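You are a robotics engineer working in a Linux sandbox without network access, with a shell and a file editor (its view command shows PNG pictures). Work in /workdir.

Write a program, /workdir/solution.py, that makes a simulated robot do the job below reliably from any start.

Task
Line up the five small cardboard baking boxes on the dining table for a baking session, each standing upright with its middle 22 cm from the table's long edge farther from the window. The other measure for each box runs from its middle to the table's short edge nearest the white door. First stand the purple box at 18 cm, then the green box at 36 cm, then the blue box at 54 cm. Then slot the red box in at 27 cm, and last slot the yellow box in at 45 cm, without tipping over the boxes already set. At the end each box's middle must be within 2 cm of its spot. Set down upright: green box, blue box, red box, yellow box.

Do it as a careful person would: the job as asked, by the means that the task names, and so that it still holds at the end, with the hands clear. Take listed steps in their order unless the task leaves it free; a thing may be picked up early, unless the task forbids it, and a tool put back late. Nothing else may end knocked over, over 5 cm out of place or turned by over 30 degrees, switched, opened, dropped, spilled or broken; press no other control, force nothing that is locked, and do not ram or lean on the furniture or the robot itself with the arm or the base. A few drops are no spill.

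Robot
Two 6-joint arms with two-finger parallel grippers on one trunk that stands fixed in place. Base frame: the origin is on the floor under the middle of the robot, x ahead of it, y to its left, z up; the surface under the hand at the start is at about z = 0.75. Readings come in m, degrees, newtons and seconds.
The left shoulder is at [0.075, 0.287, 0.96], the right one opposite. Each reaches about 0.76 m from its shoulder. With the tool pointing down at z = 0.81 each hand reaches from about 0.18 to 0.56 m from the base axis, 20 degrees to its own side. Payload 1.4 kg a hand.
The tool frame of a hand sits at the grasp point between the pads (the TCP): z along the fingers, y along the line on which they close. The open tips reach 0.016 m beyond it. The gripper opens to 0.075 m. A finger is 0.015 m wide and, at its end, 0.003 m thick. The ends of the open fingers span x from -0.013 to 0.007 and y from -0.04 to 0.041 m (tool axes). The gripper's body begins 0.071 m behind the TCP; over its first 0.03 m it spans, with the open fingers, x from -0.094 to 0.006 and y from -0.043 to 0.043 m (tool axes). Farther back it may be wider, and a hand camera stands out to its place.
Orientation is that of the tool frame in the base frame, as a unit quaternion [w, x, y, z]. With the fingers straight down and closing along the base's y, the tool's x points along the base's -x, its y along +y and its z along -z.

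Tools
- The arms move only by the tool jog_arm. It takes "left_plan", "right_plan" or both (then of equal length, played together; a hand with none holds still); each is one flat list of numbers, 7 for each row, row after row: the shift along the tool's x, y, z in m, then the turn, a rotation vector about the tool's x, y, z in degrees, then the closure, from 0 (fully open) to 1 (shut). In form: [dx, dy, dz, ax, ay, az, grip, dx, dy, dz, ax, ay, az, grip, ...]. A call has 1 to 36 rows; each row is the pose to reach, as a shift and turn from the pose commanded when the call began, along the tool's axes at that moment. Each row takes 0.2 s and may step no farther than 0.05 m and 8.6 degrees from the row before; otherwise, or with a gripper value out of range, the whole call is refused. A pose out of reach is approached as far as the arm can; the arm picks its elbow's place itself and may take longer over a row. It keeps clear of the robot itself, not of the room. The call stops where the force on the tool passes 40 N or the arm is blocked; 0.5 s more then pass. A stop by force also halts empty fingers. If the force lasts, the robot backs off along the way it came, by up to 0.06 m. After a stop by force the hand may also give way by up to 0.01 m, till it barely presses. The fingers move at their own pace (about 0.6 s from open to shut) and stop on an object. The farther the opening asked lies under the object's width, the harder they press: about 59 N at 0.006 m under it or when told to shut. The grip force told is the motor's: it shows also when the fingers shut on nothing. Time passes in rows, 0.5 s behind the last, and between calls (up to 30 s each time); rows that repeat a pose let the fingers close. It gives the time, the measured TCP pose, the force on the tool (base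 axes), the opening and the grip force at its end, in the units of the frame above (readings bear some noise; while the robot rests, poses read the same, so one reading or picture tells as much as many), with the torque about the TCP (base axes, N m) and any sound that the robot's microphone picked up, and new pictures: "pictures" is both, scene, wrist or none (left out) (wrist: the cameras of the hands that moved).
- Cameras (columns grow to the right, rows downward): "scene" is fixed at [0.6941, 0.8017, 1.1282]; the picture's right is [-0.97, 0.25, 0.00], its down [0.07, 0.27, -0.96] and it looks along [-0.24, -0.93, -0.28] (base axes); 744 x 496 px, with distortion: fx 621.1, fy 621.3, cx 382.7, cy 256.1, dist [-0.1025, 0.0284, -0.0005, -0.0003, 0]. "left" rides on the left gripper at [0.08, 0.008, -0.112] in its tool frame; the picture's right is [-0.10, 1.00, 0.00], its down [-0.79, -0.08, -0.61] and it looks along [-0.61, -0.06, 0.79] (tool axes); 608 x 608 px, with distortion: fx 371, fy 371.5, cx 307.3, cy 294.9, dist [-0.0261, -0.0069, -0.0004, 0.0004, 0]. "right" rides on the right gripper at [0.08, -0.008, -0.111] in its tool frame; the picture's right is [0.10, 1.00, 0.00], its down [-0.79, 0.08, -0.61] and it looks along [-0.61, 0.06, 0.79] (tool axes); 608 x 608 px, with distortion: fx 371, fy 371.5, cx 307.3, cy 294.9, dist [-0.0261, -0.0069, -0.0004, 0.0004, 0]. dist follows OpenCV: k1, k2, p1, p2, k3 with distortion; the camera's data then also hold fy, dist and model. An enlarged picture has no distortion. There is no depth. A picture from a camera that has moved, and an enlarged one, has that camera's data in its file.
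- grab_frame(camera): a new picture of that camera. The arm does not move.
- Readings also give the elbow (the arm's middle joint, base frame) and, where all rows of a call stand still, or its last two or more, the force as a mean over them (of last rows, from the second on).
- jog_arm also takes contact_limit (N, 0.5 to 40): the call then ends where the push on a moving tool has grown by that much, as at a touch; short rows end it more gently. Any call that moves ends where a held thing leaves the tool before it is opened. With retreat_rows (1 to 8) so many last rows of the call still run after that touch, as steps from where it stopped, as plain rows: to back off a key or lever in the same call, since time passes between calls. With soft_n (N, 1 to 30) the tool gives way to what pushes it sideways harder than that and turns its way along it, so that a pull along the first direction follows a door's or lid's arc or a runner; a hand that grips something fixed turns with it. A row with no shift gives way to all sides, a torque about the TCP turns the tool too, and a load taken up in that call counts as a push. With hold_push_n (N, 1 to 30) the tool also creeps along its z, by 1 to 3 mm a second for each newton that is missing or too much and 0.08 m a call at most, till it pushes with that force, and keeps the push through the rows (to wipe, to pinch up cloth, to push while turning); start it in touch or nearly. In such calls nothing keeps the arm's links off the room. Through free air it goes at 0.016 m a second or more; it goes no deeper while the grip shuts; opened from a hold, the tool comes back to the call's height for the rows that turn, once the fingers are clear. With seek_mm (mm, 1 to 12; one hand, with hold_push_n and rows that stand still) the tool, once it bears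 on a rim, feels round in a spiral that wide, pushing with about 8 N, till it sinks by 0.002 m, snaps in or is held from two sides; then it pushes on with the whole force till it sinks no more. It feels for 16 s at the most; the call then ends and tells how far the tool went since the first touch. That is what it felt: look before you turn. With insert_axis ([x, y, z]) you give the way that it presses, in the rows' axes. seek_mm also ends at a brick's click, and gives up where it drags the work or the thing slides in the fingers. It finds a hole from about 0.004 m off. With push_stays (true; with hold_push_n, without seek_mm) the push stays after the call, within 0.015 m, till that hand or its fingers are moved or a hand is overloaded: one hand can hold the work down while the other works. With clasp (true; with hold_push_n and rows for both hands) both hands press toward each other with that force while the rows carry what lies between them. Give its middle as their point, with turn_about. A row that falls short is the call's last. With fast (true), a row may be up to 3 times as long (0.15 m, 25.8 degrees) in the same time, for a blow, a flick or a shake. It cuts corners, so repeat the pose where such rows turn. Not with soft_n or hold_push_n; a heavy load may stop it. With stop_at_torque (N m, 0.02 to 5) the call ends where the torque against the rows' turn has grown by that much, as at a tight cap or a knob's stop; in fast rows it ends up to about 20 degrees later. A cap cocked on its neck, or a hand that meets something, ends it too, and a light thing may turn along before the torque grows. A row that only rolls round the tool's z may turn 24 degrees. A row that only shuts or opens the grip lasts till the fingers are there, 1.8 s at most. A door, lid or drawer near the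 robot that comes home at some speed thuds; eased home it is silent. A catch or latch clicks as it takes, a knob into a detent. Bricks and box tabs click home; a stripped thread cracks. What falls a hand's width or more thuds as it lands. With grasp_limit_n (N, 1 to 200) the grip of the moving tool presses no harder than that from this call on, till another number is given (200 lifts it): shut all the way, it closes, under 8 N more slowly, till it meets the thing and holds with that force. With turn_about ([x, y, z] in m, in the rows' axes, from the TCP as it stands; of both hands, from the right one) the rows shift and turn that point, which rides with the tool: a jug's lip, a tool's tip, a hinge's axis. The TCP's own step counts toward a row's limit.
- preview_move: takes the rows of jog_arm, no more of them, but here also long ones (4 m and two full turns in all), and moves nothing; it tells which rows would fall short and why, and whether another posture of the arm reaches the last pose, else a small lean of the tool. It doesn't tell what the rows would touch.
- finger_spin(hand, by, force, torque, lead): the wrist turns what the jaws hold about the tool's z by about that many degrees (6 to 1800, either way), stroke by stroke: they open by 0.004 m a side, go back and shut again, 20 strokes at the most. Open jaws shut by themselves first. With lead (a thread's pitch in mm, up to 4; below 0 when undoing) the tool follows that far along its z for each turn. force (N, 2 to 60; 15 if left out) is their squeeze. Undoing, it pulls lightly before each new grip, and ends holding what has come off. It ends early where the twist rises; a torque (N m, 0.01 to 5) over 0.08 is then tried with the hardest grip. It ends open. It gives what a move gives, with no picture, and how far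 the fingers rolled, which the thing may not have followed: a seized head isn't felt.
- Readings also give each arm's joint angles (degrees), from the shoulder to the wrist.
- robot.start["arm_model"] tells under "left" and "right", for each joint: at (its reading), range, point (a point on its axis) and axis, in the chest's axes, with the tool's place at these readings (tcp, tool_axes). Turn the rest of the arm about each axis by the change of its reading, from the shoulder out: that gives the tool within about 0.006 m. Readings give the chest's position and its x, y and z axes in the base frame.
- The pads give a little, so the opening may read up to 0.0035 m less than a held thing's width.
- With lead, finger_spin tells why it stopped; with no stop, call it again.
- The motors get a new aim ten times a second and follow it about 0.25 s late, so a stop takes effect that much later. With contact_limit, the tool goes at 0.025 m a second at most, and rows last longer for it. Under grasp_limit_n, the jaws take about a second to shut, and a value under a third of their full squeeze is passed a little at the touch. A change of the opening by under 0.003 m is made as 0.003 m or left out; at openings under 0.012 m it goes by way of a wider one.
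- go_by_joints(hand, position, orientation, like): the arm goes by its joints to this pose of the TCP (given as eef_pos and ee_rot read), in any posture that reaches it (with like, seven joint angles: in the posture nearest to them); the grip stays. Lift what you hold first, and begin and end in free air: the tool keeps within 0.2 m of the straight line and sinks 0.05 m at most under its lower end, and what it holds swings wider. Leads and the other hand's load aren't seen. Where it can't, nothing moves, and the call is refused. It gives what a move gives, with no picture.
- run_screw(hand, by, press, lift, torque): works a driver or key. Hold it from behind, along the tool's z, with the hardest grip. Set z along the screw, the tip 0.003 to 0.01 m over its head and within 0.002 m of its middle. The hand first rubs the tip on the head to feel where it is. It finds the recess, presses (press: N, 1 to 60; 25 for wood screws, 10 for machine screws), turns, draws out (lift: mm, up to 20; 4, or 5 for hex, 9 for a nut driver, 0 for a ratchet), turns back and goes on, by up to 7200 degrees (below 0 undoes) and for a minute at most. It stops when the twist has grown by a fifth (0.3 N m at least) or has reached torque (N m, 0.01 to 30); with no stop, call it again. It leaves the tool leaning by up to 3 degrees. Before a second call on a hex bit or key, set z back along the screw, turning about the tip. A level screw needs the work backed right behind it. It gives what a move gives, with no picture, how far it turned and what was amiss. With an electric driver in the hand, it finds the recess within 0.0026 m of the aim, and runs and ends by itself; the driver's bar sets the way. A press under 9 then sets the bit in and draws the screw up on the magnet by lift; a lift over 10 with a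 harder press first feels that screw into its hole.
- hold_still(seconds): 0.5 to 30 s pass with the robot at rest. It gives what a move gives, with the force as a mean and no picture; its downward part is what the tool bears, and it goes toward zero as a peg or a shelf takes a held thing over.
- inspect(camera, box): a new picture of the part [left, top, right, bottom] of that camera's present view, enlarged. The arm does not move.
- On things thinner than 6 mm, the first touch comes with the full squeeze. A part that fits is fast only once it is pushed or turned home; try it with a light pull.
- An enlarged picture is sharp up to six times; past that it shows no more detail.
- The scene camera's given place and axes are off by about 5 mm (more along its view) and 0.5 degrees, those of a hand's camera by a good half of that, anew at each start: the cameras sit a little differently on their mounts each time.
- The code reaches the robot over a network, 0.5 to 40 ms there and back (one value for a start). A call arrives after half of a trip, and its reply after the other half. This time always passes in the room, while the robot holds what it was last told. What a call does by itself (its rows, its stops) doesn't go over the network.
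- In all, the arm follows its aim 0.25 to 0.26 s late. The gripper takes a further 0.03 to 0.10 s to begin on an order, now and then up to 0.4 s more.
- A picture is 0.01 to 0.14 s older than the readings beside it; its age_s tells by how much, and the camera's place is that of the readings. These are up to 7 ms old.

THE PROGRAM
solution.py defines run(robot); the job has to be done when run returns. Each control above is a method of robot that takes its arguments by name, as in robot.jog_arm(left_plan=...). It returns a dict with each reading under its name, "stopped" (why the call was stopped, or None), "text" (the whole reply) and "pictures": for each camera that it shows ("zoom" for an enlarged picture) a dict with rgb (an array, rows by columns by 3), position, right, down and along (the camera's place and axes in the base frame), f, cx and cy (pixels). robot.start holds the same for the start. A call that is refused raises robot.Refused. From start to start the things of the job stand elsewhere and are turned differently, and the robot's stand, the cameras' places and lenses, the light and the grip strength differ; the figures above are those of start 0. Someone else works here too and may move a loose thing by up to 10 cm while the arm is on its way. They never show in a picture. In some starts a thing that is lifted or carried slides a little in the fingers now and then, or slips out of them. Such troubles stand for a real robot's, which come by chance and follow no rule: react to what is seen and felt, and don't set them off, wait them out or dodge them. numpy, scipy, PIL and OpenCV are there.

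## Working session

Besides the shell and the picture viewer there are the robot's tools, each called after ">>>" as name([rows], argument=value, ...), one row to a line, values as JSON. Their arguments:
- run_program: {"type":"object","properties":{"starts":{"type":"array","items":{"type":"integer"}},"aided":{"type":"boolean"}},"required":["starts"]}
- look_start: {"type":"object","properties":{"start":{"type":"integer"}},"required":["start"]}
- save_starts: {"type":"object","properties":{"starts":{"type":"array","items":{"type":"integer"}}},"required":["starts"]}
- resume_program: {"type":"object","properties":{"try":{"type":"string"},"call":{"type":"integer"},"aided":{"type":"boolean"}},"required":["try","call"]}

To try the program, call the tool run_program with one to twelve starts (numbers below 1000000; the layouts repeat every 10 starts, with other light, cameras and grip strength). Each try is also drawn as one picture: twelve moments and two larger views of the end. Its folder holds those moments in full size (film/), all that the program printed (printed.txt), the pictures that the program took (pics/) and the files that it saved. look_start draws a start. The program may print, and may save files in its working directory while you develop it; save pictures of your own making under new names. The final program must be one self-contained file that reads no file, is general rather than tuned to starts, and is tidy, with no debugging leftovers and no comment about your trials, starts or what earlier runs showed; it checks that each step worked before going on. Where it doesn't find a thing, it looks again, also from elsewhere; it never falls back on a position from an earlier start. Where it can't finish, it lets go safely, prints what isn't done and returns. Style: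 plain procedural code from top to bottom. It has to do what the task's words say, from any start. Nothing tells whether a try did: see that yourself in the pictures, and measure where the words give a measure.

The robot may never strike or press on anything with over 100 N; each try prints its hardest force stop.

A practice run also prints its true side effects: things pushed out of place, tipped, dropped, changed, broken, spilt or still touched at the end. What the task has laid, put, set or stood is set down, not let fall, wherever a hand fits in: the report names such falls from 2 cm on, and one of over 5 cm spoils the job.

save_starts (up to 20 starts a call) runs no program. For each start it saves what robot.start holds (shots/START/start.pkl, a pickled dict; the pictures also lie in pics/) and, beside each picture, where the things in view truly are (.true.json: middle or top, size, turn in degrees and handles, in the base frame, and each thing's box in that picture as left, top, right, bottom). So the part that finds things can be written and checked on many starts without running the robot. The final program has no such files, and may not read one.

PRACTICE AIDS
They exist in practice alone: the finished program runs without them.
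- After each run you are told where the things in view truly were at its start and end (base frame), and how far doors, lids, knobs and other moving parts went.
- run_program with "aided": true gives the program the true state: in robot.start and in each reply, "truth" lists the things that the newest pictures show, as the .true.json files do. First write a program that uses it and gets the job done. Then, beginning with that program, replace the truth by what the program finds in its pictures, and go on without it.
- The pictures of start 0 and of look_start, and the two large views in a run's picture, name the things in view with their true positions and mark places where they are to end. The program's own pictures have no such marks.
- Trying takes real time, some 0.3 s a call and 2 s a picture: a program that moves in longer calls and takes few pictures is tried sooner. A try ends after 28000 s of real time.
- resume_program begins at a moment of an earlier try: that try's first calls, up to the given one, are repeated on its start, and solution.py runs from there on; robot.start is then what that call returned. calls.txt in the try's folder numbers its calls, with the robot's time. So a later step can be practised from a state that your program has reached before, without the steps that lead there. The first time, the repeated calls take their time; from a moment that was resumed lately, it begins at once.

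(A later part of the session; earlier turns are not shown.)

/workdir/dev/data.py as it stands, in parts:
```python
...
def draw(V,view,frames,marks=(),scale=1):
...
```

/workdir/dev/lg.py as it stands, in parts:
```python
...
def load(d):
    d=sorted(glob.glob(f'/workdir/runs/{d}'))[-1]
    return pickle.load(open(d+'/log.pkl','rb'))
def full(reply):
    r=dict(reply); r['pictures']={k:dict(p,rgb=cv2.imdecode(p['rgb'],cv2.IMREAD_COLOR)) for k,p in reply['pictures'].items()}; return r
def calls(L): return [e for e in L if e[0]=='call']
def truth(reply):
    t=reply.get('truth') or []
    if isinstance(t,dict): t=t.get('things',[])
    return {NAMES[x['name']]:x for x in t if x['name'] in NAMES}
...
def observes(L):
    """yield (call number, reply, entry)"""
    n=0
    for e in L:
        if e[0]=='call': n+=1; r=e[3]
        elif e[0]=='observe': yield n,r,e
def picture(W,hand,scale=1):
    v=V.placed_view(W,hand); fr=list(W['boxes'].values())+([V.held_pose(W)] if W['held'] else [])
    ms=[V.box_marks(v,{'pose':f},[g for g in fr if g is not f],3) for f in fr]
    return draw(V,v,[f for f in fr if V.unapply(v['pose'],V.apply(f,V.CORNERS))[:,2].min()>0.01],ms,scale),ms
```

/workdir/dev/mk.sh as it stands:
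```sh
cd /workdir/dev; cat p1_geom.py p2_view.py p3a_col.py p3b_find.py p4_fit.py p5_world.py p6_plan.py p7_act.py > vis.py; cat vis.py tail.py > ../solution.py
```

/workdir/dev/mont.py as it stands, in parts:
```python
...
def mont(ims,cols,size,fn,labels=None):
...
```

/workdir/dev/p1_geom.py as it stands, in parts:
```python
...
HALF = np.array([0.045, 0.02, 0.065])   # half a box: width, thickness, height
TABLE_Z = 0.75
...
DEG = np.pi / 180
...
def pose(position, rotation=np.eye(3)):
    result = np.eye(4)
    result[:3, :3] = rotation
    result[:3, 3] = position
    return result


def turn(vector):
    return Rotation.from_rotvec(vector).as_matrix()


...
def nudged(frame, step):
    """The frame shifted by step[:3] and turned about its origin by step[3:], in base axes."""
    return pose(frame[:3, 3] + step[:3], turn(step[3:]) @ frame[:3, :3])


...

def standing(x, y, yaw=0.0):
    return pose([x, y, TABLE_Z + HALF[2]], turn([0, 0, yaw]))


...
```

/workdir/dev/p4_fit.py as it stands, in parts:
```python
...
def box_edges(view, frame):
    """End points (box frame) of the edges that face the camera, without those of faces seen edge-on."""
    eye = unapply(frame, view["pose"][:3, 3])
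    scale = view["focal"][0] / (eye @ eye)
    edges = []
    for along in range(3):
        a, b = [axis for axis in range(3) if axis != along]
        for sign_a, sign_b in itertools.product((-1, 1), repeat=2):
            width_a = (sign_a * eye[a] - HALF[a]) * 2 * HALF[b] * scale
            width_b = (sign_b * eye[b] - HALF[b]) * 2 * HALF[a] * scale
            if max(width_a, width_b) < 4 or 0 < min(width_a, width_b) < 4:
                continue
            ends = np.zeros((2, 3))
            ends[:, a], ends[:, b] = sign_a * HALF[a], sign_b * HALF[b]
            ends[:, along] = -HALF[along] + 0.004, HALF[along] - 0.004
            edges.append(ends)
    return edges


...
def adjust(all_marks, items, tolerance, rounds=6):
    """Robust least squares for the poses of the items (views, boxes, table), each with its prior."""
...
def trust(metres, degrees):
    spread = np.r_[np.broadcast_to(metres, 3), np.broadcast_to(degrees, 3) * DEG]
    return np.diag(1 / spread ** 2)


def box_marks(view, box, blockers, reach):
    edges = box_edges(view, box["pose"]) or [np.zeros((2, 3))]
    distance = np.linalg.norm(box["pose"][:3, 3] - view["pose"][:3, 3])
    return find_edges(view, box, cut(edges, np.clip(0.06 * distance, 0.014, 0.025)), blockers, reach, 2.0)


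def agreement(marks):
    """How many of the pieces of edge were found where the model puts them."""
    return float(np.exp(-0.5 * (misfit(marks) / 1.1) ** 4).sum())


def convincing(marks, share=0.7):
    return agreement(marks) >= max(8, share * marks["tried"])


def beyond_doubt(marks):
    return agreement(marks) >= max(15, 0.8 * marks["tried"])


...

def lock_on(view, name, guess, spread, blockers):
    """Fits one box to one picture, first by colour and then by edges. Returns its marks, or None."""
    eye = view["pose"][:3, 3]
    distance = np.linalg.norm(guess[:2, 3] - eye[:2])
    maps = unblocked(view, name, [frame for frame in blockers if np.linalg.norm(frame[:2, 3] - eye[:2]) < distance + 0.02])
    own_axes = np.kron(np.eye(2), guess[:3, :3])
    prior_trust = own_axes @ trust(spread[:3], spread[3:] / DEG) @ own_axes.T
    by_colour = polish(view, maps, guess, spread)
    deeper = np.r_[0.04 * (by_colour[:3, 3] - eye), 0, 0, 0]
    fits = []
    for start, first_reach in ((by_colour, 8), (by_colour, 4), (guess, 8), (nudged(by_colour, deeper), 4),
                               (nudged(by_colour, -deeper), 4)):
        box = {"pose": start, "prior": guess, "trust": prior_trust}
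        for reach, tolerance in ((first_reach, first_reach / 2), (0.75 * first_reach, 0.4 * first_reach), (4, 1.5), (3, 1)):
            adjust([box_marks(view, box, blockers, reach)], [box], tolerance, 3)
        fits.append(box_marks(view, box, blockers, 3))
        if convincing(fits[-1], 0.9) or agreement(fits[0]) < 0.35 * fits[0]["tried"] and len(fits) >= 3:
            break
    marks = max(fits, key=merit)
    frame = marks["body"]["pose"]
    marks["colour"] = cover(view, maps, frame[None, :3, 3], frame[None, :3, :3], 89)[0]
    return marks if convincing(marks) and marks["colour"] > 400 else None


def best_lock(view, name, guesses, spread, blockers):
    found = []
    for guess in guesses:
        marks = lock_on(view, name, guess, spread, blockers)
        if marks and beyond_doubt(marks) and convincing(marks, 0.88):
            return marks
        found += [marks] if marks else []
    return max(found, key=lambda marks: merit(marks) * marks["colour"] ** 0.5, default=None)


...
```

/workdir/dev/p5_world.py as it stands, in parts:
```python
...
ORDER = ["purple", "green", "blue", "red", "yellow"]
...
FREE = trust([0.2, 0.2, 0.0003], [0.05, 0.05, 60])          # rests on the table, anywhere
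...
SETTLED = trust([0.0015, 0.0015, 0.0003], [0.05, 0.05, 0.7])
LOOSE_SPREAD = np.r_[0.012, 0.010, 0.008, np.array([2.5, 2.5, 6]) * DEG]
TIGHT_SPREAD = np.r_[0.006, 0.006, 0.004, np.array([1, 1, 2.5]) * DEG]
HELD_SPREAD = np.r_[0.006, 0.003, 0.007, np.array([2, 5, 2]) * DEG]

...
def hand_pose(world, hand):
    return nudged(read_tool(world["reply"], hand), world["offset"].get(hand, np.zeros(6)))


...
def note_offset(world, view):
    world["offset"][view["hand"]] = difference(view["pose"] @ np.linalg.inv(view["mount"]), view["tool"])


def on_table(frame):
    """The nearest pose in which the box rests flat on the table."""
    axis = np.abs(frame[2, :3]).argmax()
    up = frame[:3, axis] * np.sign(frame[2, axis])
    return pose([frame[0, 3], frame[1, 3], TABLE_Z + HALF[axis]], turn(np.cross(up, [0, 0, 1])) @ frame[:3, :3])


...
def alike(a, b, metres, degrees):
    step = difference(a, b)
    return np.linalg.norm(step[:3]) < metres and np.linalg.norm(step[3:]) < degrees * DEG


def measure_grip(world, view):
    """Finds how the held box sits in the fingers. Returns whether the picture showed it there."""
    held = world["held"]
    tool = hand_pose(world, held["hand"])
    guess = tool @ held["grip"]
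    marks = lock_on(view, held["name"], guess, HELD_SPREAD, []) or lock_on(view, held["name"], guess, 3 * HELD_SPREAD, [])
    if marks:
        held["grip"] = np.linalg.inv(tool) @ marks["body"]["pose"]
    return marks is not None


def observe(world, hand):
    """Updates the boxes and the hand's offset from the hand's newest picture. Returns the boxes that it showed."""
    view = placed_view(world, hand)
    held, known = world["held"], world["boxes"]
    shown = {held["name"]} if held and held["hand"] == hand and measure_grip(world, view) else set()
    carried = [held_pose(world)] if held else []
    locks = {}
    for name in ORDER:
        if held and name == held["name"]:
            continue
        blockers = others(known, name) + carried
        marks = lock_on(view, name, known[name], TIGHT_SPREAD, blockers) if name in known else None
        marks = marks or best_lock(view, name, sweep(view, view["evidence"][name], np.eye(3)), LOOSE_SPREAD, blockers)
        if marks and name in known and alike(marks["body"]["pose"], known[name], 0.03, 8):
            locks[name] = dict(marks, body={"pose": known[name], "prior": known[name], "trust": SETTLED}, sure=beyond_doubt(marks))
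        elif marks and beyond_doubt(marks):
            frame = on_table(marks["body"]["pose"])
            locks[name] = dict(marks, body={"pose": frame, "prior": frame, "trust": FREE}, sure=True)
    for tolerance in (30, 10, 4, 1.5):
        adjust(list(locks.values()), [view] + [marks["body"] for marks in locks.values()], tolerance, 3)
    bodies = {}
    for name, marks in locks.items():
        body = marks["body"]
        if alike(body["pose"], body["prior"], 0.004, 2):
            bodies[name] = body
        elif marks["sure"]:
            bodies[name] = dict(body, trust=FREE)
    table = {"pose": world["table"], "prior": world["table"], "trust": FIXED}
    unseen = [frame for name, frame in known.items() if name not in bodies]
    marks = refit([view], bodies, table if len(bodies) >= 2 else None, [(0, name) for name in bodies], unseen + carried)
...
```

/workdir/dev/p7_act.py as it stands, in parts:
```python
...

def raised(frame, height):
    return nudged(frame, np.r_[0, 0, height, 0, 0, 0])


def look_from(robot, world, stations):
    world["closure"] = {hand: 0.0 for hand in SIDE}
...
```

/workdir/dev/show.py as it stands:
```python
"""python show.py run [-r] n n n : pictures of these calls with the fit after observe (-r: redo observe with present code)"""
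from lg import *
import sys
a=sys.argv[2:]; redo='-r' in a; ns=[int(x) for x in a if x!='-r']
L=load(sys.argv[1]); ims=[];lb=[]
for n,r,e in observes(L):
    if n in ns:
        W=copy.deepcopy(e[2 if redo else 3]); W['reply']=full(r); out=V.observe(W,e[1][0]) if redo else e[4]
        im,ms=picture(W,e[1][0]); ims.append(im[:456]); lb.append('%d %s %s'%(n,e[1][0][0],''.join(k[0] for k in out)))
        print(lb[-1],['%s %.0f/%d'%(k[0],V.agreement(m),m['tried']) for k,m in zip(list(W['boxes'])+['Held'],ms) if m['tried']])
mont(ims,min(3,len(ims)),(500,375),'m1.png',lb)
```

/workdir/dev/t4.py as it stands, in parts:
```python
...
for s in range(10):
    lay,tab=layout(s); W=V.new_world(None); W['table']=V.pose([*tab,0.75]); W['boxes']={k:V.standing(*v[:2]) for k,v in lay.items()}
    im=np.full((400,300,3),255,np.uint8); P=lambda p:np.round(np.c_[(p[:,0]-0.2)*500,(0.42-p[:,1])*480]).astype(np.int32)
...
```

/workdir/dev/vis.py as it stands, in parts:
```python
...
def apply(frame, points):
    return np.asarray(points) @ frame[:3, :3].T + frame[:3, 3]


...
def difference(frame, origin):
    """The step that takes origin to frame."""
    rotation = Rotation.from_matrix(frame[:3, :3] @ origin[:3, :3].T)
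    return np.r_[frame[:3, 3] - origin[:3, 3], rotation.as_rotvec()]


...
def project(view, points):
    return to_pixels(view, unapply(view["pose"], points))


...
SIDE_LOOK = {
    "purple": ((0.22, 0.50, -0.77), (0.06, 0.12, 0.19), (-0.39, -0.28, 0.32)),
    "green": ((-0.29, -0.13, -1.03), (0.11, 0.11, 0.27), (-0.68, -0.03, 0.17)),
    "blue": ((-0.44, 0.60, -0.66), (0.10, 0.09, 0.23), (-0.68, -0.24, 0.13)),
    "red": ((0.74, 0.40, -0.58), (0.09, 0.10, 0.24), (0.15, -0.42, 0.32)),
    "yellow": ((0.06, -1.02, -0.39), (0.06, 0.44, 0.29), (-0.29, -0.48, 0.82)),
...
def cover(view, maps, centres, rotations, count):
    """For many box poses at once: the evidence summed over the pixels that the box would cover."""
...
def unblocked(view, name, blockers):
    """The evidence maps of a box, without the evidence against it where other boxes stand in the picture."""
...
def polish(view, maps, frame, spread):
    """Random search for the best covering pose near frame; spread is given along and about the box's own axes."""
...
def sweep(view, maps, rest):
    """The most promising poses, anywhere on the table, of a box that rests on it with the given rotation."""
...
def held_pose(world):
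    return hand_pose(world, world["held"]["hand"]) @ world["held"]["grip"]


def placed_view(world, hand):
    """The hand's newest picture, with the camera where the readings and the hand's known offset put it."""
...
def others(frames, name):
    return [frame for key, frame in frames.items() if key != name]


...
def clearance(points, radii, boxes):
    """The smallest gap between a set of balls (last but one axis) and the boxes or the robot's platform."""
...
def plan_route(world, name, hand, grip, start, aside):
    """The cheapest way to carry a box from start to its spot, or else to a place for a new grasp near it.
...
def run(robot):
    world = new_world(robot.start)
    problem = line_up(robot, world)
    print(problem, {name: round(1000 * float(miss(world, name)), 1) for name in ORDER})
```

```bash
cd /workdir/dev; python rep.py 006_start20 54 68 | cut -c1-260; python - <<'E'
from lg import *
L=load('006_start20'); r=calls(L)[61][3]; print(r['stopped']); print(r['text'][-500:])
E
echo; python rep.py 006_start25 2 14 | cut -c1-200; python rep.py 006_start25 70 84| cut -c1-200;echo; python rep.py 006_start21 2 8 | cut -c1-200;  python rep.py 006_start21 68 78 | cut -c1-200
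```

```text
54 let_go t165 l[418 26 942] e[1 1 -10] F[0, -1, -2] w75
55 look_over t168 |pgbry do[-1 1 2] |pgbr do[-1 -0 1]
== yellow left p45 off24 o75 cpu1.8
56 pick_up t173 |y do[1 0 -4]
57 pick_up t175 l[560 70 928] e[1 -3 3] F[-3, 3, 2] w75 |y do[-0 -1 0]
58 pick_up t178 l[581 72 865] e[-3 -1 -4] F[-4, 2, 0] w75 |y do[-0 -1 -1]
59 set_finge t182 l[583 73 866] e[2 1 1] F[-2, 2, 1] w39
60 carry t184 l[576 77 870] e[-6 4 -24] F[-1, 0, -4] w39 |y do[0 0 0] dg[2 -3 4 -0.3] z2 tilt3 cpu1.5
61 carry t187 l[578 77 893] e[-3 -0 -5] F[2, -2, -4] w39 |y do[0 0 0] dg[-0 -0 -0 -0.2] z25 tilt2
62 carry t191 l[536 18 917] e[9 61 23] F[2, -1, 1] w10 STOP stopped in row 8 (left hand): the held thing left the tool; the commanded pose i
63 set_finge t192 l[536 18 917] e[-0 -0 0] F[0, 1, 0] w75
64 let_go t195 l[497 20 996] e[1 2 -12] F[0, 1, -2] w75
65 look_over t198 |pgbr do[-1 3 5] |pgbr do[-0 -0 -0]
66 look_over t200 |g do[-0 1 0] |gr do[1 0 -1]
67 look_over t204 |pgry do[-1 -1 1] yellow moved[1 27] |gbry do[-3 -1 3]
== yellow right p40 off12 o75 cpu1.7
68 pick_up t211 |y do[6 0 -5]
stopped in row 8 (left hand): the held thing left the tool; the commanded pose is now the measured one
 0.034]
right_contact_force: [0.1, -0.6, 0.8]
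right_moment: [-0.04, -0.02, -0.01]
right_grip_width: 0.0749
right_grip_force: 0.1
right_joint angles: [-35.9, -14.2, 0.0, 100.4, 79.8, 68.6, -60.2]
right_elbow: [0.0239, -0.2739, 1.216]
left joints allow a turn about the tool's z of: [140.0, -90.0]
chest position: [0.0, 0.0001, 0.9599]
chest axes: [[1.0, 0.0, 0.0], [0.0, 1.0, 0.0], [0.0, 0.0, 1.0]]
stopped in row 8 (left hand): the held thing left the tool; the commanded pose is now the measured one

2 survey t7 map True 5 cpu8.3
== purple left p55 off0 o75 cpu3.0
3 pick_up t23 | do[5 6 -4] cpu2.2
4 look_over t29 |bry do[-4 1 -1] cpu2.7 |pgbr do[1 -0 -0]
== purple left p55 off0 o75 cpu3.0
5 pick_up t39 |pg do[5 -0 -5]
6 pick_up t41 l[554 -82 923] e[0 -4 6] F[-1, 0, 1] w75 |pgy do[2 -3 -1]
7 pick_up t42 l[552 -75 911] e[0 0 -8] F[2, -3, 1] w75 |pgy do[-1 0 -1]
8 pick_up t43 l[552 -74 912] e[-1 2 -7] F[0, 0, -1] w75 |pgy do[0 0 -0]
9 pick_up t45 l[552 -74 914] e[-1 0 -5] F[1, -1, -1] w75 |pgy do[0 1 -0]
10 pick_up t47 l[582 -76 880] e[1 -1 14] F[-7, 6, 0] w75 |py do[1 -0 -0]
11 pick_up t50 l[539 -75 956] e[4 1 -13] F[4, -4, 0] w75
12 look_over t53 |pbry do[-6 2 7] |pgbr do[-0 1 0]
== purple left p55 off0 o75 cpu2.7
13 pick_up t61 |pg do[4 1 -5]
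14 pick_up t62 l[550 -81 916] e[-3 -3 -1] F[-5, 5, 0] w75 |pgy do[2 -3 -1]
70 set_finge t213 l[625 93 866] e[-1 1 -8] F[8, -5, 1] w39
71 carry t215 l[620 96 889] e[-4 2 -14] F[-5, 2, -2] w38 |y do[0 0 0] dg[3 -0 6 -1.8] z8 tilt1
72 carry t217 l[624 94 912] e[-1 1 2] F[-11, 5, -4] w38 |y do[0 0 0] dg[-0 -0 0 -0.0] z30 tilt0
73 carry t221 l[546 -2 908] e[1 3 3] F[-7, 5, -4] w38 |y do[0 -0 0] dg[0 0 0 -0.0] z28 tilt0
74 carry t225 l[450 -97 895] e[4 -4 -11] F[0, 0, -3] w38 |y do[0 0 0] dg[-1 0 0 -0.5] z14 tilt2 cpu1.5
75 carry t228 l[428 -105 902] e[-3 2 -4] F[1, 2, -4] w38 |by do[4 7 -1] dg[0 0 0 -0.0] z21 tilt3
76 carry t230 l[424 -108 908] e[2 1 1] F[4, -6, -1] w38 |gby do[-0 -0 -0] green moved[-39 -8] dg[0 0 0 -0.1] z27 tilt1
77 carry t233 l[422 -108 883] e[-0 1 4] F[3, -4, -1] w38 |by do[1 -0 0] dg[0 0 0 0.1] z1 tilt0
78 set_finge t235 l[424 -110 886] e[1 -2 3] F[0, -1, -2] w56
79 let_go t237 l[395 -111 986] e[1 -1 5] F[-1, 2, -3] w56
80 look_over t240 |pgbry do[-6 -3 5] |pgbry do[1 -1 -0]
== green left p30 off0 o75 cpu8.7
81 pick_up t252 |gbry do[4 2 -2]
82 pick_up t253 l[391 -22 924] e[5 -4 5] F[0, 0, 1] w74 |gbry do[1 -0 -0]
83 pick_up t256 l[395 -29 860] e[-2 -1 -1] F[0, 0, 2] w74 |gy do[0 -0 -0]
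84 set_finge t260 l[395 -29 857] e[0 0 -3] F[1, 0, 2] w39

2 survey t7 map True 5 cpu8.4
== purple left p50 off0 o62 cpu1.4
3 pick_up t21 |p do[-6 -3 -2]
4 pick_up t24 l[651 89 901] e[-3 -3 -2] F[-6, 4, 0] w62 |py do[-1 -3 0]
5 pick_up t26 l[657 95 900] e[2 0 -3] F[3, -2, 1] w62 |py do[0 -0 -0]
6 pick_up t28 l[680 92 861] e[0 -3 12] F[-5, 2, 1] w62 |py do[0 -0 0]
7 pick_up t31 l[642 98 929] e[4 5 -22] F[7, -2, 0] w62
8 look_over t34 |pgby do[-0 1 2] |gbr do[-0 -2 -1]
== purple left p50 off0 o62 cpu1.4
68 pick_up t205 l[656 161 852] e[-0 0 -0] F[-5, 1, 0] w75 |y do[-0 1 -0]
69 set_finge t209 l[659 160 853] e[4 -1 1] F[1, -1, 2] w38
70 carry t210 l[654 162 871] e[-5 2 -10] F[-14, 4, 1] w38 |y do[0 0 0] dg[5 1 -2 -2.2] z0 tilt0
71 carry t212 l[665 159 883] e[-1 0 1] F[-3, 2, -1] w38 |y do[-0 0 0] dg[-0 0 -0 0.1] z12 tilt1
72 carry t216 l[556 64 874] e[0 5 -5] F[-6, 4, -1] w38 | do[0 0 0] dg[0 0 0 0.0] z1 tilt0
73 carry t221 l[505 -48 876] e[10 -2 -2] F[6, -4, -1] w38 |gy do[-1 -1 -4] dg[-1 -0 -0 -0.4] z1 tilt1
74 carry t224 l[431 -47 877] e[-5 1 -5] F[5, -5, -2] w38 |by do[1 1 -1] dg[11 -0 15 -0.3] z1 tilt1
75 carry t226 l[431 -47 876] e[-3 0 3] F[3, -4, -1] w38 |gby do[-0 0 0] dg[0 0 -0 0.0] z0 tilt0
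76 set_finge t228 l[431 -46 875] e[-0 1 -1] F[-1, 3, -1] w75
77 let_go t230 l[400 -47 969] e[1 -0 -1] F[1, 0, -2] w75
78 look_over t233 |pgbry do[0 -2 5] |pgbry do[1 -0 -0]
```

```bash
cd /workdir/dev; cat > tr.py <<'E'
"""changes of the true box positions that were not made by carrying"""
from lg import *
import sys,os
for d in sys.argv[1:]:
  for dd in sorted(glob.glob('/workdir/runs/'+d)):
    L=load(os.path.basename(dd)); last={}; held=None; n=0; out=[]
    for e in L:
        if e[0]=='plan_grasp': held=e[1][0]
        if e[0]!='call': continue
        n+=1; fn=[x for x in e[4] if x not in('run','drive','move_box','look_from','move_held')][-1]
        for k,t in truth(e[3]).items():
            c=np.array(t['centre']); 
            if k in last and not(k==held and fn in('carry','set_fingers','let_go')):
                dlt=c-last[k][0]; dy=(t['yaw']-last[k][2]+90)%180-90
                if np.linalg.norm(dlt)>0.004 or abs(dy)>4 or t['tilt']>3: out.append('%s calls %d-%d %s %s yaw%+.0f tilt%s'%(k,last[k][1],n,fn,np.round(dlt*1000).astype(int).tolist(),dy,t['tilt']))
            last[k]=(c,n,t['yaw'])
    print(os.path.basename(dd),'; '.join(out))
E
python tr.py '006_*' '005_*'; python show.py 006_start21 68 70 71 72 73 74
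```

```text
006_start20 
006_start21 
006_start22 
006_start23 
006_start24 
006_start25 green calls 73-74 carry [-39, -9, 0] yaw-40 tilt0
005_start2 
68 l y ['y 30/31']
70 l y ['H 14/16']
71 l y ['H 14/16']
72 l  ['g 0/8', 'r 1/3', 'H 3/10']
73 l yg ['g 9/10', 'b 0/12', 'H 15/16']
74 l by ['g 22/30', 'b 30/33', 'H 15/15']
```

View /workdir/dev/m1.png

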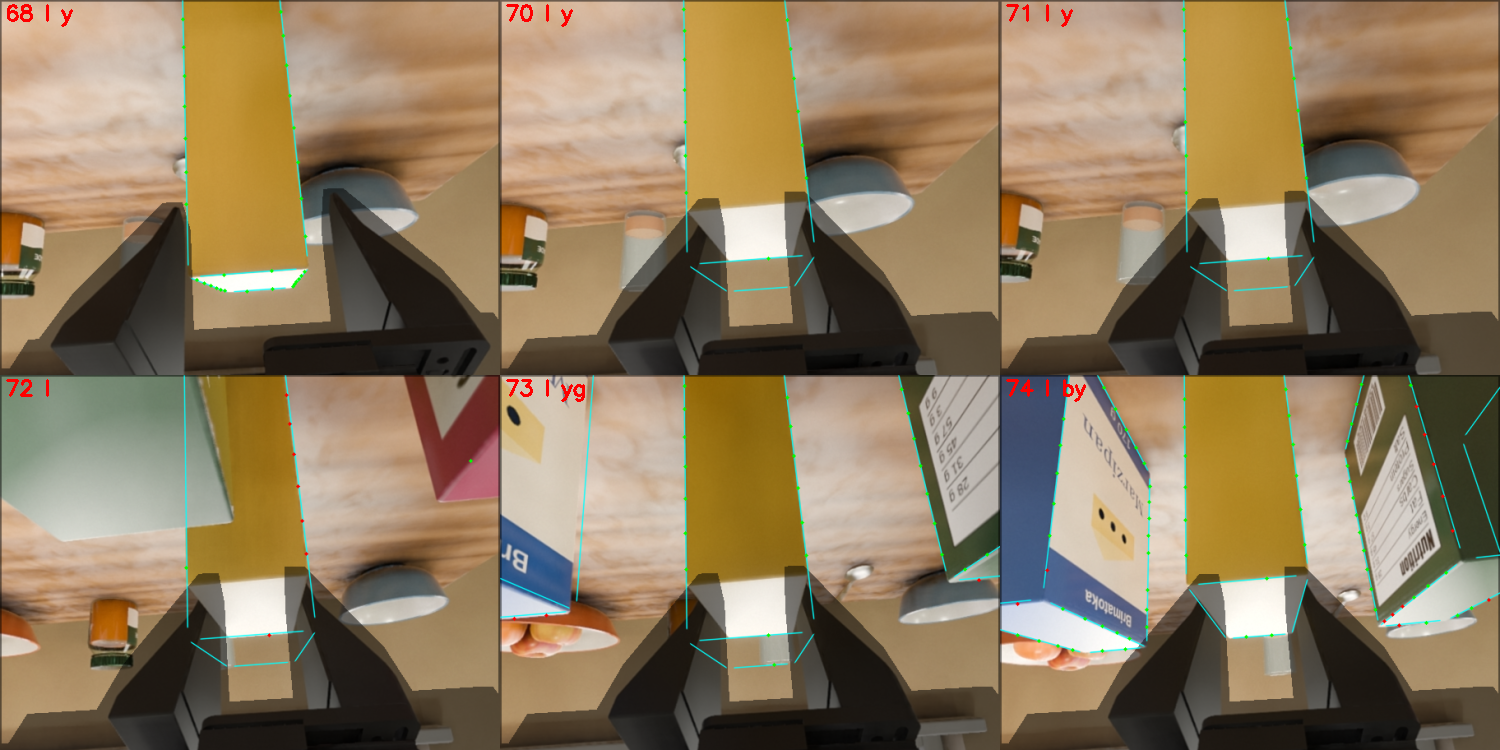

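```bash
cd /workdir/dev; python - <<'E'
from lg import *
L=load('006_start25')
for n,r,e in observes(L):
    if n==73:
        W=copy.deepcopy(e[3]); W['reply']=r; h=W['held']
        c,route=V.plan_route(W,'yellow','left',h['grip'],V.held_pose(W),False)
        print([(np.round(f[:2,3]*1000).astype(int).tolist(),round(1000*float(V.clearance(V.apply(f,V.BOX_POINTS),0,list(W['boxes'].values()))))) for f in route[:10]])
E
python rep.py 006_start23 14 22 | cut -c1-150; python rep.py 006_start21 44 52 | cut -c1-150
python show.py 006_start25 3 4; cp m1.png m2.png; python show.py 006_start23 16 17 18; python -c "
import cv2,numpy as np
a,b=cv2.imread('m2.png'),cv2.imread('m1.png'); cv2.imwrite('m1.png',np.vstack([a,b]) if a.shape==b.shape else a)"
```

```text
[([560, -1], 27), ([560, -11], 27), ([560, -21], 27), ([550, -31], 18), ([540, -41], 8), ([530, -51], -1), ([520, -61], 9), ([510, -71], 19), ([500, -81], 29), ([490, -81], 29)]
14 carry t46 r[386 126 855] e[2 0 5] F[4, 6, 3] w39 |p do[0 0 0] dg[1 0 -1 1.7] z0 tilt0
15 set_finge t47 r[387 129 854] e[1 2 -1] F[4, 4, 0] w57
16 let_go t49 r[364 129 950] e[-1 1 -1] F[0, 0, 0] w57
17 look_over t53 |pgry do[4 3 -3] |pgbr do[-3 -4 1]
== green right p20 off0 o75 cpu1.2
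18 pick_up t58 |gby do[-0 8 -2]
19 pick_up t59 r[480 -272 917] e[5 3 3] F[6, 1, 2] w75 |gb do[1 2 1]
20 pick_up t61 r[472 -277 906] e[-1 -0 -6] F[3, 2, 0] w75 |gb do[-0 -0 -2]
21 pick_up t63 r[472 -277 910] e[-2 -1 -4] F[2, 0, -1] w75 |gb do[-0 -0 -0]
22 pick_up t66 r[489 -277 868] e[5 -1 12] F[0, 0, 1] w75 |gb do[0 1 -1]
44 carry t138 r[436 -130 865] e[2 1 10] F[1, 0, -1] w39 |by do[0 0 0] dg[0 0 0 0.0] z12 tilt1
45 carry t140 r[434 -133 854] e[-0 -0 -1] F[-1, -1, -1] w39 |b do[0 0 0] dg[0 -0 0 -0.0] z1 tilt0
46 set_finge t142 r[435 -132 853] e[1 1 -0] F[0, 0, 0] w75
47 let_go t144 r[417 -131 946] e[-0 0 -6] F[0, 0, -2] w75
48 look_over t146 |pgby do[-0 0 0] |pgbr do[-2 4 2]
== red left p40 off0 o75 cpu1.6
49 pick_up t152 |ry do[2 -2 1] red moved[-0 -3]
50 look_over t156 |pgby do[-2 1 -1] |pgbr do[-0 1 0]
== red left p40 off0 o75 cpu1.2
51 pick_up t162 |ry do[2 0 1]
52 pick_up t164 l[652 279 903] e[-0 0 0] F[0, 0, -1] w75 |ry do[0 0 -0]
3 l  ['p 5/21', 'y 6/19', 'g 7/19']
4 l bry ['p 6/6', 'b 30/30', 'r 14/14', 'y 29/30']
4 r gbrp ['p 29/30', 'b 10/10', 'r 21/25', 'y 4/4', 'g 29/30']
17 l gpyr ['g 11/12', 'r 26/30', 'y 26/29', 'p 25/30']
17 r gbpr ['g 25/27', 'r 26/26', 'y 3/3', 'b 28/30', 'p 24/24']
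18 r gby ['g 29/31', 'y 13/13', 'b 27/28']
```

View /workdir/dev/m1.png

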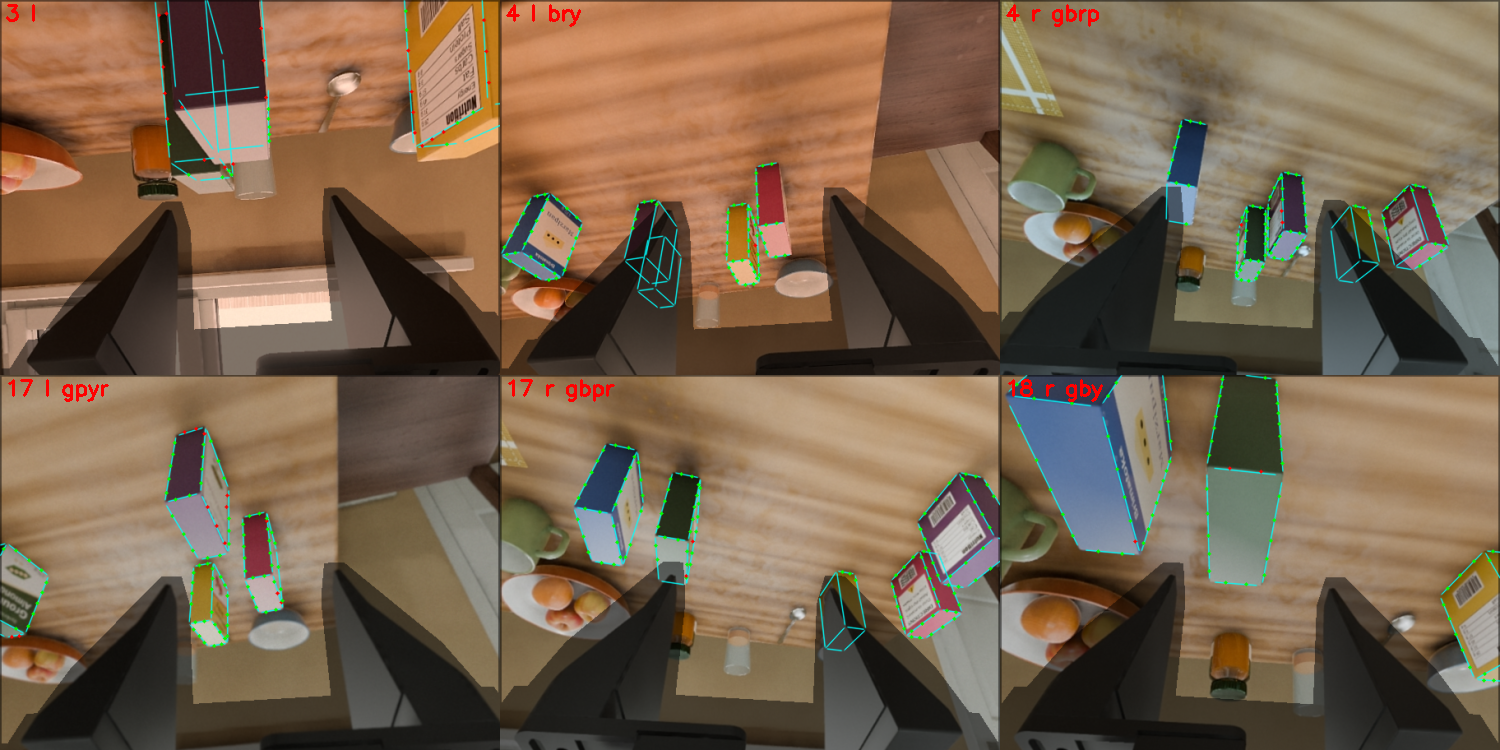

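```bash
cd /workdir/dev; cat > t8.py <<'E'
from lg import *
import sys
L=load(sys.argv[1])
for n,r,e in observes(L):
    if n==int(sys.argv[2]):
        W=copy.deepcopy(e[2]); W['reply']=full(r); v=V.placed_view(W,e[1][0]); ims=[]
        log=np.log(cv2.GaussianBlur(v['rgb'].astype(np.float32),(0,0),1.0)+10); tones=np.dstack([log[...,0]-log[...,1],log[...,2]-log[...,1],log.mean(2)])
        up=tones[:260].reshape(-1,3); wood=up[(up[:,0]>.1)&(up[:,0]<.45)&(up[:,1]<-.1)&(up[:,1]>-.6)]
        print(e[1],'wood ref',np.round(np.median(wood,0),2),len(wood)/len(up),'all',np.round(np.median(up,0),2),'top',np.round(np.median(tones[:100].reshape(-1,3),0),2))
        for k in sys.argv[3:]:
            f=W['boxes'][k]; px=V.project(v,V.apply(f,[[-.045,0,.04]]))[0].astype(int); print(k,px,np.round(tones[np.clip(px[1],0,600),np.clip(px[0],0,600)]-np.median(wood,0),2),V.SIDE_LOOK[k][0], V.cover(v,v['evidence'][k],f[None,:3,3],f[None,:3,:3],89))
E
python t8.py 006_start25 3 purple yellow;  python t8.py 006_start25 4 purple; python t8.py 006_start25 5 purple;  python t8.py 006_start21 70; python t8.py 006_start21 68 yellow; python t8.py 006_start21 67 yellow
```

```text
['left'] wood ref [ 0.36 -0.36  4.82] 0.7190220141700405 all [ 0.37 -0.37  4.76] top [ 0.38 -0.29  4.85]
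purple [283  32] [ 0.26  0.45 -0.95] (0.22, 0.5, -0.77) [25050.93585572]
yellow [645  66] [ 0.06 -0.93 -0.22] (0.06, -1.02, -0.39) [9309.90334757]
['left'] wood ref [ 0.37 -0.35  4.88] 0.9448190789473684 all [ 0.38 -0.35  4.87] top [ 0.37 -0.36  4.9 ]
purple [161 290] [ 0.22  0.51 -0.74] (0.22, 0.5, -0.77) [87.41650652]
['right'] wood ref [ 0.12 -0.25  4.81] 0.35237854251012146 all [ 0.09 -0.2   4.9 ] top [ 0.09 -0.21  4.91]
purple [355 265] [ 0.18  0.6  -0.65] (0.22, 0.5, -0.77) [4878.26274812]
['left'] wood ref [ 0.36 -0.39  4.79] 0.7520875506072875 all [ 0.36 -0.4   4.76] top [ 0.38 -0.3   4.86]
purple [285  25] [ 0.23  0.43 -0.89] (0.22, 0.5, -0.77) [29411.26670369]
['left'] wood ref [ 0.2  -0.24  5.02] 0.6394483805668016 all [ 0.21 -0.27  4.98] top [ 0.21 -0.23  5.03]
['left'] wood ref [ 0.2  -0.23  5.05] 0.6058261639676114 all [ 0.2  -0.24  5.02] top [ 0.19 -0.21  5.07]
yellow [298 243] [ 0.07 -0.63 -0.21] (0.06, -1.02, -0.39) [124387.71582301]
['left'] wood ref [ 0.19 -0.27  5.11] 0.6888221153846154 all [ 0.18 -0.25  5.11] top [ 0.19 -0.2   5.15]
yellow [288 123] [ 0.06 -0.55 -0.12] (0.06, -1.02, -0.39) [54154.14298281]
```

```bash
cd /workdir/dev; cat > t9.py <<'E'
from lg import *
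import sys
L=load(sys.argv[1]); name=sys.argv[3]
for n,r,e in observes(L):
    if n==int(sys.argv[2]):
        W=copy.deepcopy(e[2]); W['reply']=full(r); view=V.placed_view(W,e[1][0]); ims=[]
        guess=W['boxes'][name]; spread=V.TIGHT_SPREAD; bl=V.others(W['boxes'],name)
        own=np.kron(np.eye(2),guess[:3,:3]); p=V.polish(view,view['evidence'][name],guess,spread)
        ims.append(draw(V,view,[p])[:300,100:450]); print(np.round(V.difference(p,guess)*[1e3,1e3,1e3,57,57,57],1))
        for st in (p,guess):
            box={"pose":st,"prior":guess,"trust":own@V.trust(spread[:3],spread[3:]/V.DEG)@own.T}
            for reach,tol in ((8,4),(6,3),(4,1.5),(3,1)): V.adjust([V.box_marks(view,box,bl,reach)],[box],tol,3)
            m=V.box_marks(view,box,bl,3); print(V.agreement(m),m['tried'],np.round(V.difference(box['pose'],guess)*[1e3,1e3,1e3,57,57,57],1))
            ims.append(draw(V,view,[box['pose']],[m])[:300,100:450])
        ev=view['evidence'][name][0]; ims.append(cv2.resize(np.dstack([np.clip(ev*50+100,0,255).astype(np.uint8)]*3),None,fx=2,fy=2)[:300,100:450])
        mont(ims,4,(350,300),'m1.png'); break
E
python t9.py 006_start25 3 purple
```

```text
[-2.7 -8.   5.1  0.2  0.2  1.1]
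2.999866141265165 12 [-4.2 -7.2 -1.8  0.1 -0.1  1.2]
0.999092133046777 20 [ 0.   0.5 -0.1 -0.  -0.  -0. ]
```

View /workdir/dev/m1.png

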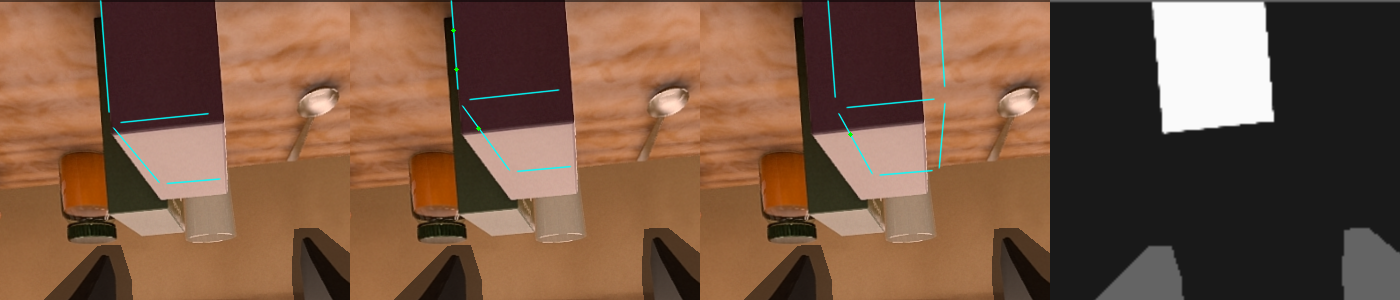

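```bash
cd /workdir/dev; python - <<'E'
s=open('p4_fit.py').read()
a=s.index('def lock_on'); b=s.index('def best_lock')
s=s[:a]+'''def fit_edges(view, start, guess, spread, blockers, first_reach):
    """Draws a box from start onto the picture's edges; it is expected within spread (own axes) of guess."""
    own_axes = np.kron(np.eye(2), guess[:3, :3])
    box = {"pose": start, "prior": guess, "trust": own_axes @ trust(spread[:3], spread[3:] / DEG) @ own_axes.T}
    for reach in np.geomspace(first_reach, 3, 4):
        adjust([box_marks(view, box, blockers, reach)], [box], 0.55 * reach - 0.65, 3)
    return box_marks(view, box, blockers, 3)


def lock_on(view, name, guess, spread, blockers):
    """Fits one box to one picture, first by colour and then by edges. Returns its marks, or None."""
    eye = view["pose"][:3, 3]
    distance = np.linalg.norm(guess[:2, 3] - eye[:2])
    maps = unblocked(view, name, [frame for frame in blockers if np.linalg.norm(frame[:2, 3] - eye[:2]) < distance + 0.02])
    by_colour = polish(view, maps, guess, spread)
    reach = np.clip(0.008 * view["focal"][0] / np.linalg.norm(guess[:3, 3] - eye), 8, 22)
    deeper = np.r_[0.04 * (by_colour[:3, 3] - eye), 0, 0, 0]
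    fits = []
    for start, share in ((by_colour, 1), (by_colour, 0.5), (guess, 1), (nudged(by_colour, deeper), 0.5),
                         (nudged(by_colour, -deeper), 0.5)):
        fits.append(fit_edges(view, start, guess, spread, blockers, share * reach))
        marks = max(fits, key=merit)
        if convincing(marks, 0.9) or marks["tried"] < 5 or len(fits) >= 3 and agreement(marks) < 0.35 * marks["tried"]:
            break
    frame = marks["body"]["pose"]
    marks["colour"] = cover(view, maps, frame[None, :3, 3], frame[None, :3, :3], 89)[0]
    return marks if convincing(marks) and marks["colour"] > 400 else None


'''+s[b:]
s=s.replace("max(width_a, width_b) < 4 or 0 < min(width_a, width_b) < 4","max(width_a, width_b) < 4 or 1 < min(width_a, width_b) < 4")
s=s.replace("np.clip(0.06 * distance, 0.014, 0.025)","np.clip(0.07 * distance, 0.01, 0.025)")
open('p4_fit.py','w').write(s)

s=open('p5_world.py').read()
a=s.index('def measure_grip'); b=s.index('    bodies = {}\n    for name, marks in locks.items()')
s=s[:a]+'''def measure_grip(world, view):
    """Finds how the held box sits in the fingers, where it may have slid or swung. Returns whether it is seen there."""
    held = world["held"]
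    tool = hand_pose(world, held["hand"])
    guess = tool @ held["grip"]
    whole = dict(view, free=np.pad(np.ones(np.subtract(view["free"].shape, 8), np.float32), 4))
    fits = []
    for swing, slide in itertools.product((0, -9, 9), (0, 0.004, 0.008, 0.012, 0.016, 0.021, 0.026, -0.004)):
        swung = tool @ pose([0, 0, 0], turn([0, swing * DEG, 0])) @ held["grip"]
        start = raised(swung, -slide)
        fits.append(fit_edges(whole, start, guess, HELD_SPREAD, list(world["boxes"].values()), 12))
        if convincing(fits[-1], 0.92):
            break
    marks = max(fits, key=merit)
    if convincing(marks):
        held["grip"] = np.linalg.inv(tool) @ marks["body"]["pose"]
    return convincing(marks)


def recognise(world, view, name, blockers, anywhere):
    """The marks of a box in a view, where it is known to stand or, if the picture leaves no doubt, at a new place."""
    known = world["boxes"].get(name)
    marks = None if known is None else lock_on(view, name, known, TIGHT_SPREAD, blockers)
    if anywhere and not marks:
        marks = best_lock(view, name, sweep(view, view["evidence"][name], np.eye(3)), LOOSE_SPREAD, blockers)
    if marks and known is not None and alike(marks["body"]["pose"], known, 0.03, 8):
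        return dict(marks, body={"pose": known, "prior": known, "trust": SETTLED}, sure=beyond_doubt(marks))
    if marks and beyond_doubt(marks):
        frame = on_table(marks["body"]["pose"])
        return dict(marks, body={"pose": frame, "prior": frame, "trust": FREE}, sure=True)
    return None


def observe(world, hand):
    """Updates the boxes and the hand's offset from the hand's newest picture. Returns the boxes that it showed."""
    view = placed_view(world, hand)
    held, known = world["held"], world["boxes"]
    shown = {held["name"]} if held and measure_grip(world, view) else set()
    locks = {}
    for anywhere in (False, True):
        carried = [held_pose(world)] if held else []
        for name in ORDER:
            if name not in locks and not (held and name == held["name"]):
                locks[name] = recognise(world, view, name, others(known, name) + carried, anywhere)
        locks = {name: marks for name, marks in locks.items() if marks}
        for tolerance in (30, 10, 4, 1.5):
            adjust(list(locks.values()), [view] + [marks["body"] for marks in locks.values()], tolerance, 3)
        note_offset(world, view)
'''+s[b:]
s=s.replace("HELD_SPREAD = np.r_[0.006, 0.003, 0.007, np.array([2, 5, 2]) * DEG]","HELD_SPREAD = np.r_[0.008, 0.003, 0.012, np.array([2, 7, 2]) * DEG]")
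open('p5_world.py','w').write(s)

s=open('p1_geom.py').read()
s=s.replace('''def standing(x, y, yaw=0.0):
    return pose([x, y, TABLE_Z + HALF[2]], turn([0, 0, yaw]))
''','''def raised(frame, height):
    return nudged(frame, np.r_[0, 0, height, 0, 0, 0])
''')
open('p1_geom.py','w').write(s)
s=open('p7_act.py').read()
s=s.replace('''def raised(frame, height):
    return nudged(frame, np.r_[0, 0, height, 0, 0, 0])


''','')
open('p7_act.py','w').write(s)
s=open('t4.py').read(); s=s.replace("V.standing(*v[:2])","V.pose([*v[:2],.815])"); open('t4.py','w').write(s)
E
sh mk.sh
cat > reg.py <<'E'
"""replay all observes of runs with the present code"""
from lg import *
import sys,os,time
from multiprocessing import Pool
cv2.setNumThreads(1)
def one(dd):
    L=load(os.path.basename(dd)); out=[]; old=new=0; dz=[]; t=time.time(); cnt=0; target=None
    n=0
    for e in L:
        if e[0]=='plan_grasp': target=e[1][0]
        if e[0]=='call': n+=1; r=e[3]; fn=e[4]
        if e[0]!='observe': continue
        W=copy.deepcopy(e[2]); W['reply']=full(r); s=V.observe(W,e[1][0]); cnt+=1
        old+=len(e[4]); new+=len(s); T=truth(r)
        if ('pick_up' in fn or 'carry' in fn) and target not in s: out.append('%d:no-%s'%(n,target[0]))
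        for k,f in W['boxes'].items():
            if k in e[2]['boxes'] and not V.alike(f,e[2]['boxes'][k],0.006,5): out.append('%d:%s moved %s'%(n,k[0],np.round((f-e[2]['boxes'][k])[:2,3]*1000).astype(int).tolist()))
        if W['held'] and W['held']['name'] in T:
            d=(V.held_pose(W)[2,3]-T[W['held']['name']]['centre'][2])*1000; dz.append(d)
            if abs(d)>6: out.append('%d:dz%.0f'%(n,d))
    return '%s shown %d->%d dz %.1f+-%.1f cpu/obs %.1f  %s'%(os.path.basename(dd),old,new,np.mean(dz or [0]),np.std(dz or [0]),(time.time()-t)/max(cnt,1),' '.join(out))
if __name__=='__main__':
    with Pool(2) as p:
        for x in p.imap(one,[d for a in sys.argv[1:] for d in sorted(glob.glob('/workdir/runs/'+a))]): print(x,flush=True)
E
OMP_NUM_THREADS=1 OPENBLAS_NUM_THREADS=1 python reg.py '006_*'
```

```text
006_start20 shown 165->168 dz 0.0+-1.3 cpu/obs 0.7  32:no-b 71:no-y
006_start21 shown 156->160 dz 0.8+-3.1 cpu/obs 0.6  16:dz10 17:dz13 19:dz6 49:r moved [0, -3]
006_start22 shown 133->134 dz 0.8+-1.7 cpu/obs 0.7  
006_start23 shown 154->149 dz 0.2+-1.4 cpu/obs 0.7  
006_start24 shown 152->146 dz -0.5+-1.2 cpu/obs 0.6  
006_start25 shown 194->197 dz 0.5+-2.5 cpu/obs 0.6  3:no-p 18:dz9 19:dz7 20:dz6 55:no-r 75:g moved [-39, -8] 76:g moved [-39, -8]
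```

```bash
cd /workdir/dev; cat > multi.sh <<'E'
# usage: sh multi.sh "run n n" "run n" ...   (redo observe, one montage)
python - "$@" <<'P'
from lg import *
import sys
ims=[];lb=[]
for spec in sys.argv[1:]:
    run,*ns=spec.split(); redo='-o' not in ns; ns=[int(x) for x in ns if x!='-o']; L=load(run)
    for n,r,e in observes(L):
        if n in ns:
            W=copy.deepcopy(e[2 if redo else 3]); W['reply']=full(r); out=V.observe(W,e[1][0]) if redo else e[4]
            im,ms=picture(W,e[1][0]); ims.append(im[:456]); lb.append('%s:%d %s %s'%(run.split('start')[1],n,e[1][0][0],''.join(k[0] for k in out)))
            print(lb[-1],['%s %.0f/%d'%(k[0],V.agreement(m),m['tried']) for k,m in zip(list(W['boxes'])+['Held'],ms) if m['tried']])
mont(ims,min(3,len(ims)),(480,360),'m1.png',lb)
P
E
sh multi.sh "006_start20 32 71" "006_start21 17 49" "006_start25 3 55"
```

```text
20:32 r  ['H 0/15']
20:71 r  ['p 0/6', 'r 2/6', 'y 7/20']
21:17 l p ['g 0/5', 'r 6/7', 'H 15/15']
21:49 l ry ['y 16/18', 'r 17/18']
25:3 l  ['p 4/18', 'y 6/17', 'g 6/18']
25:55 l  ['r 11/19', 'y 3/3', 'p 1/9']
```

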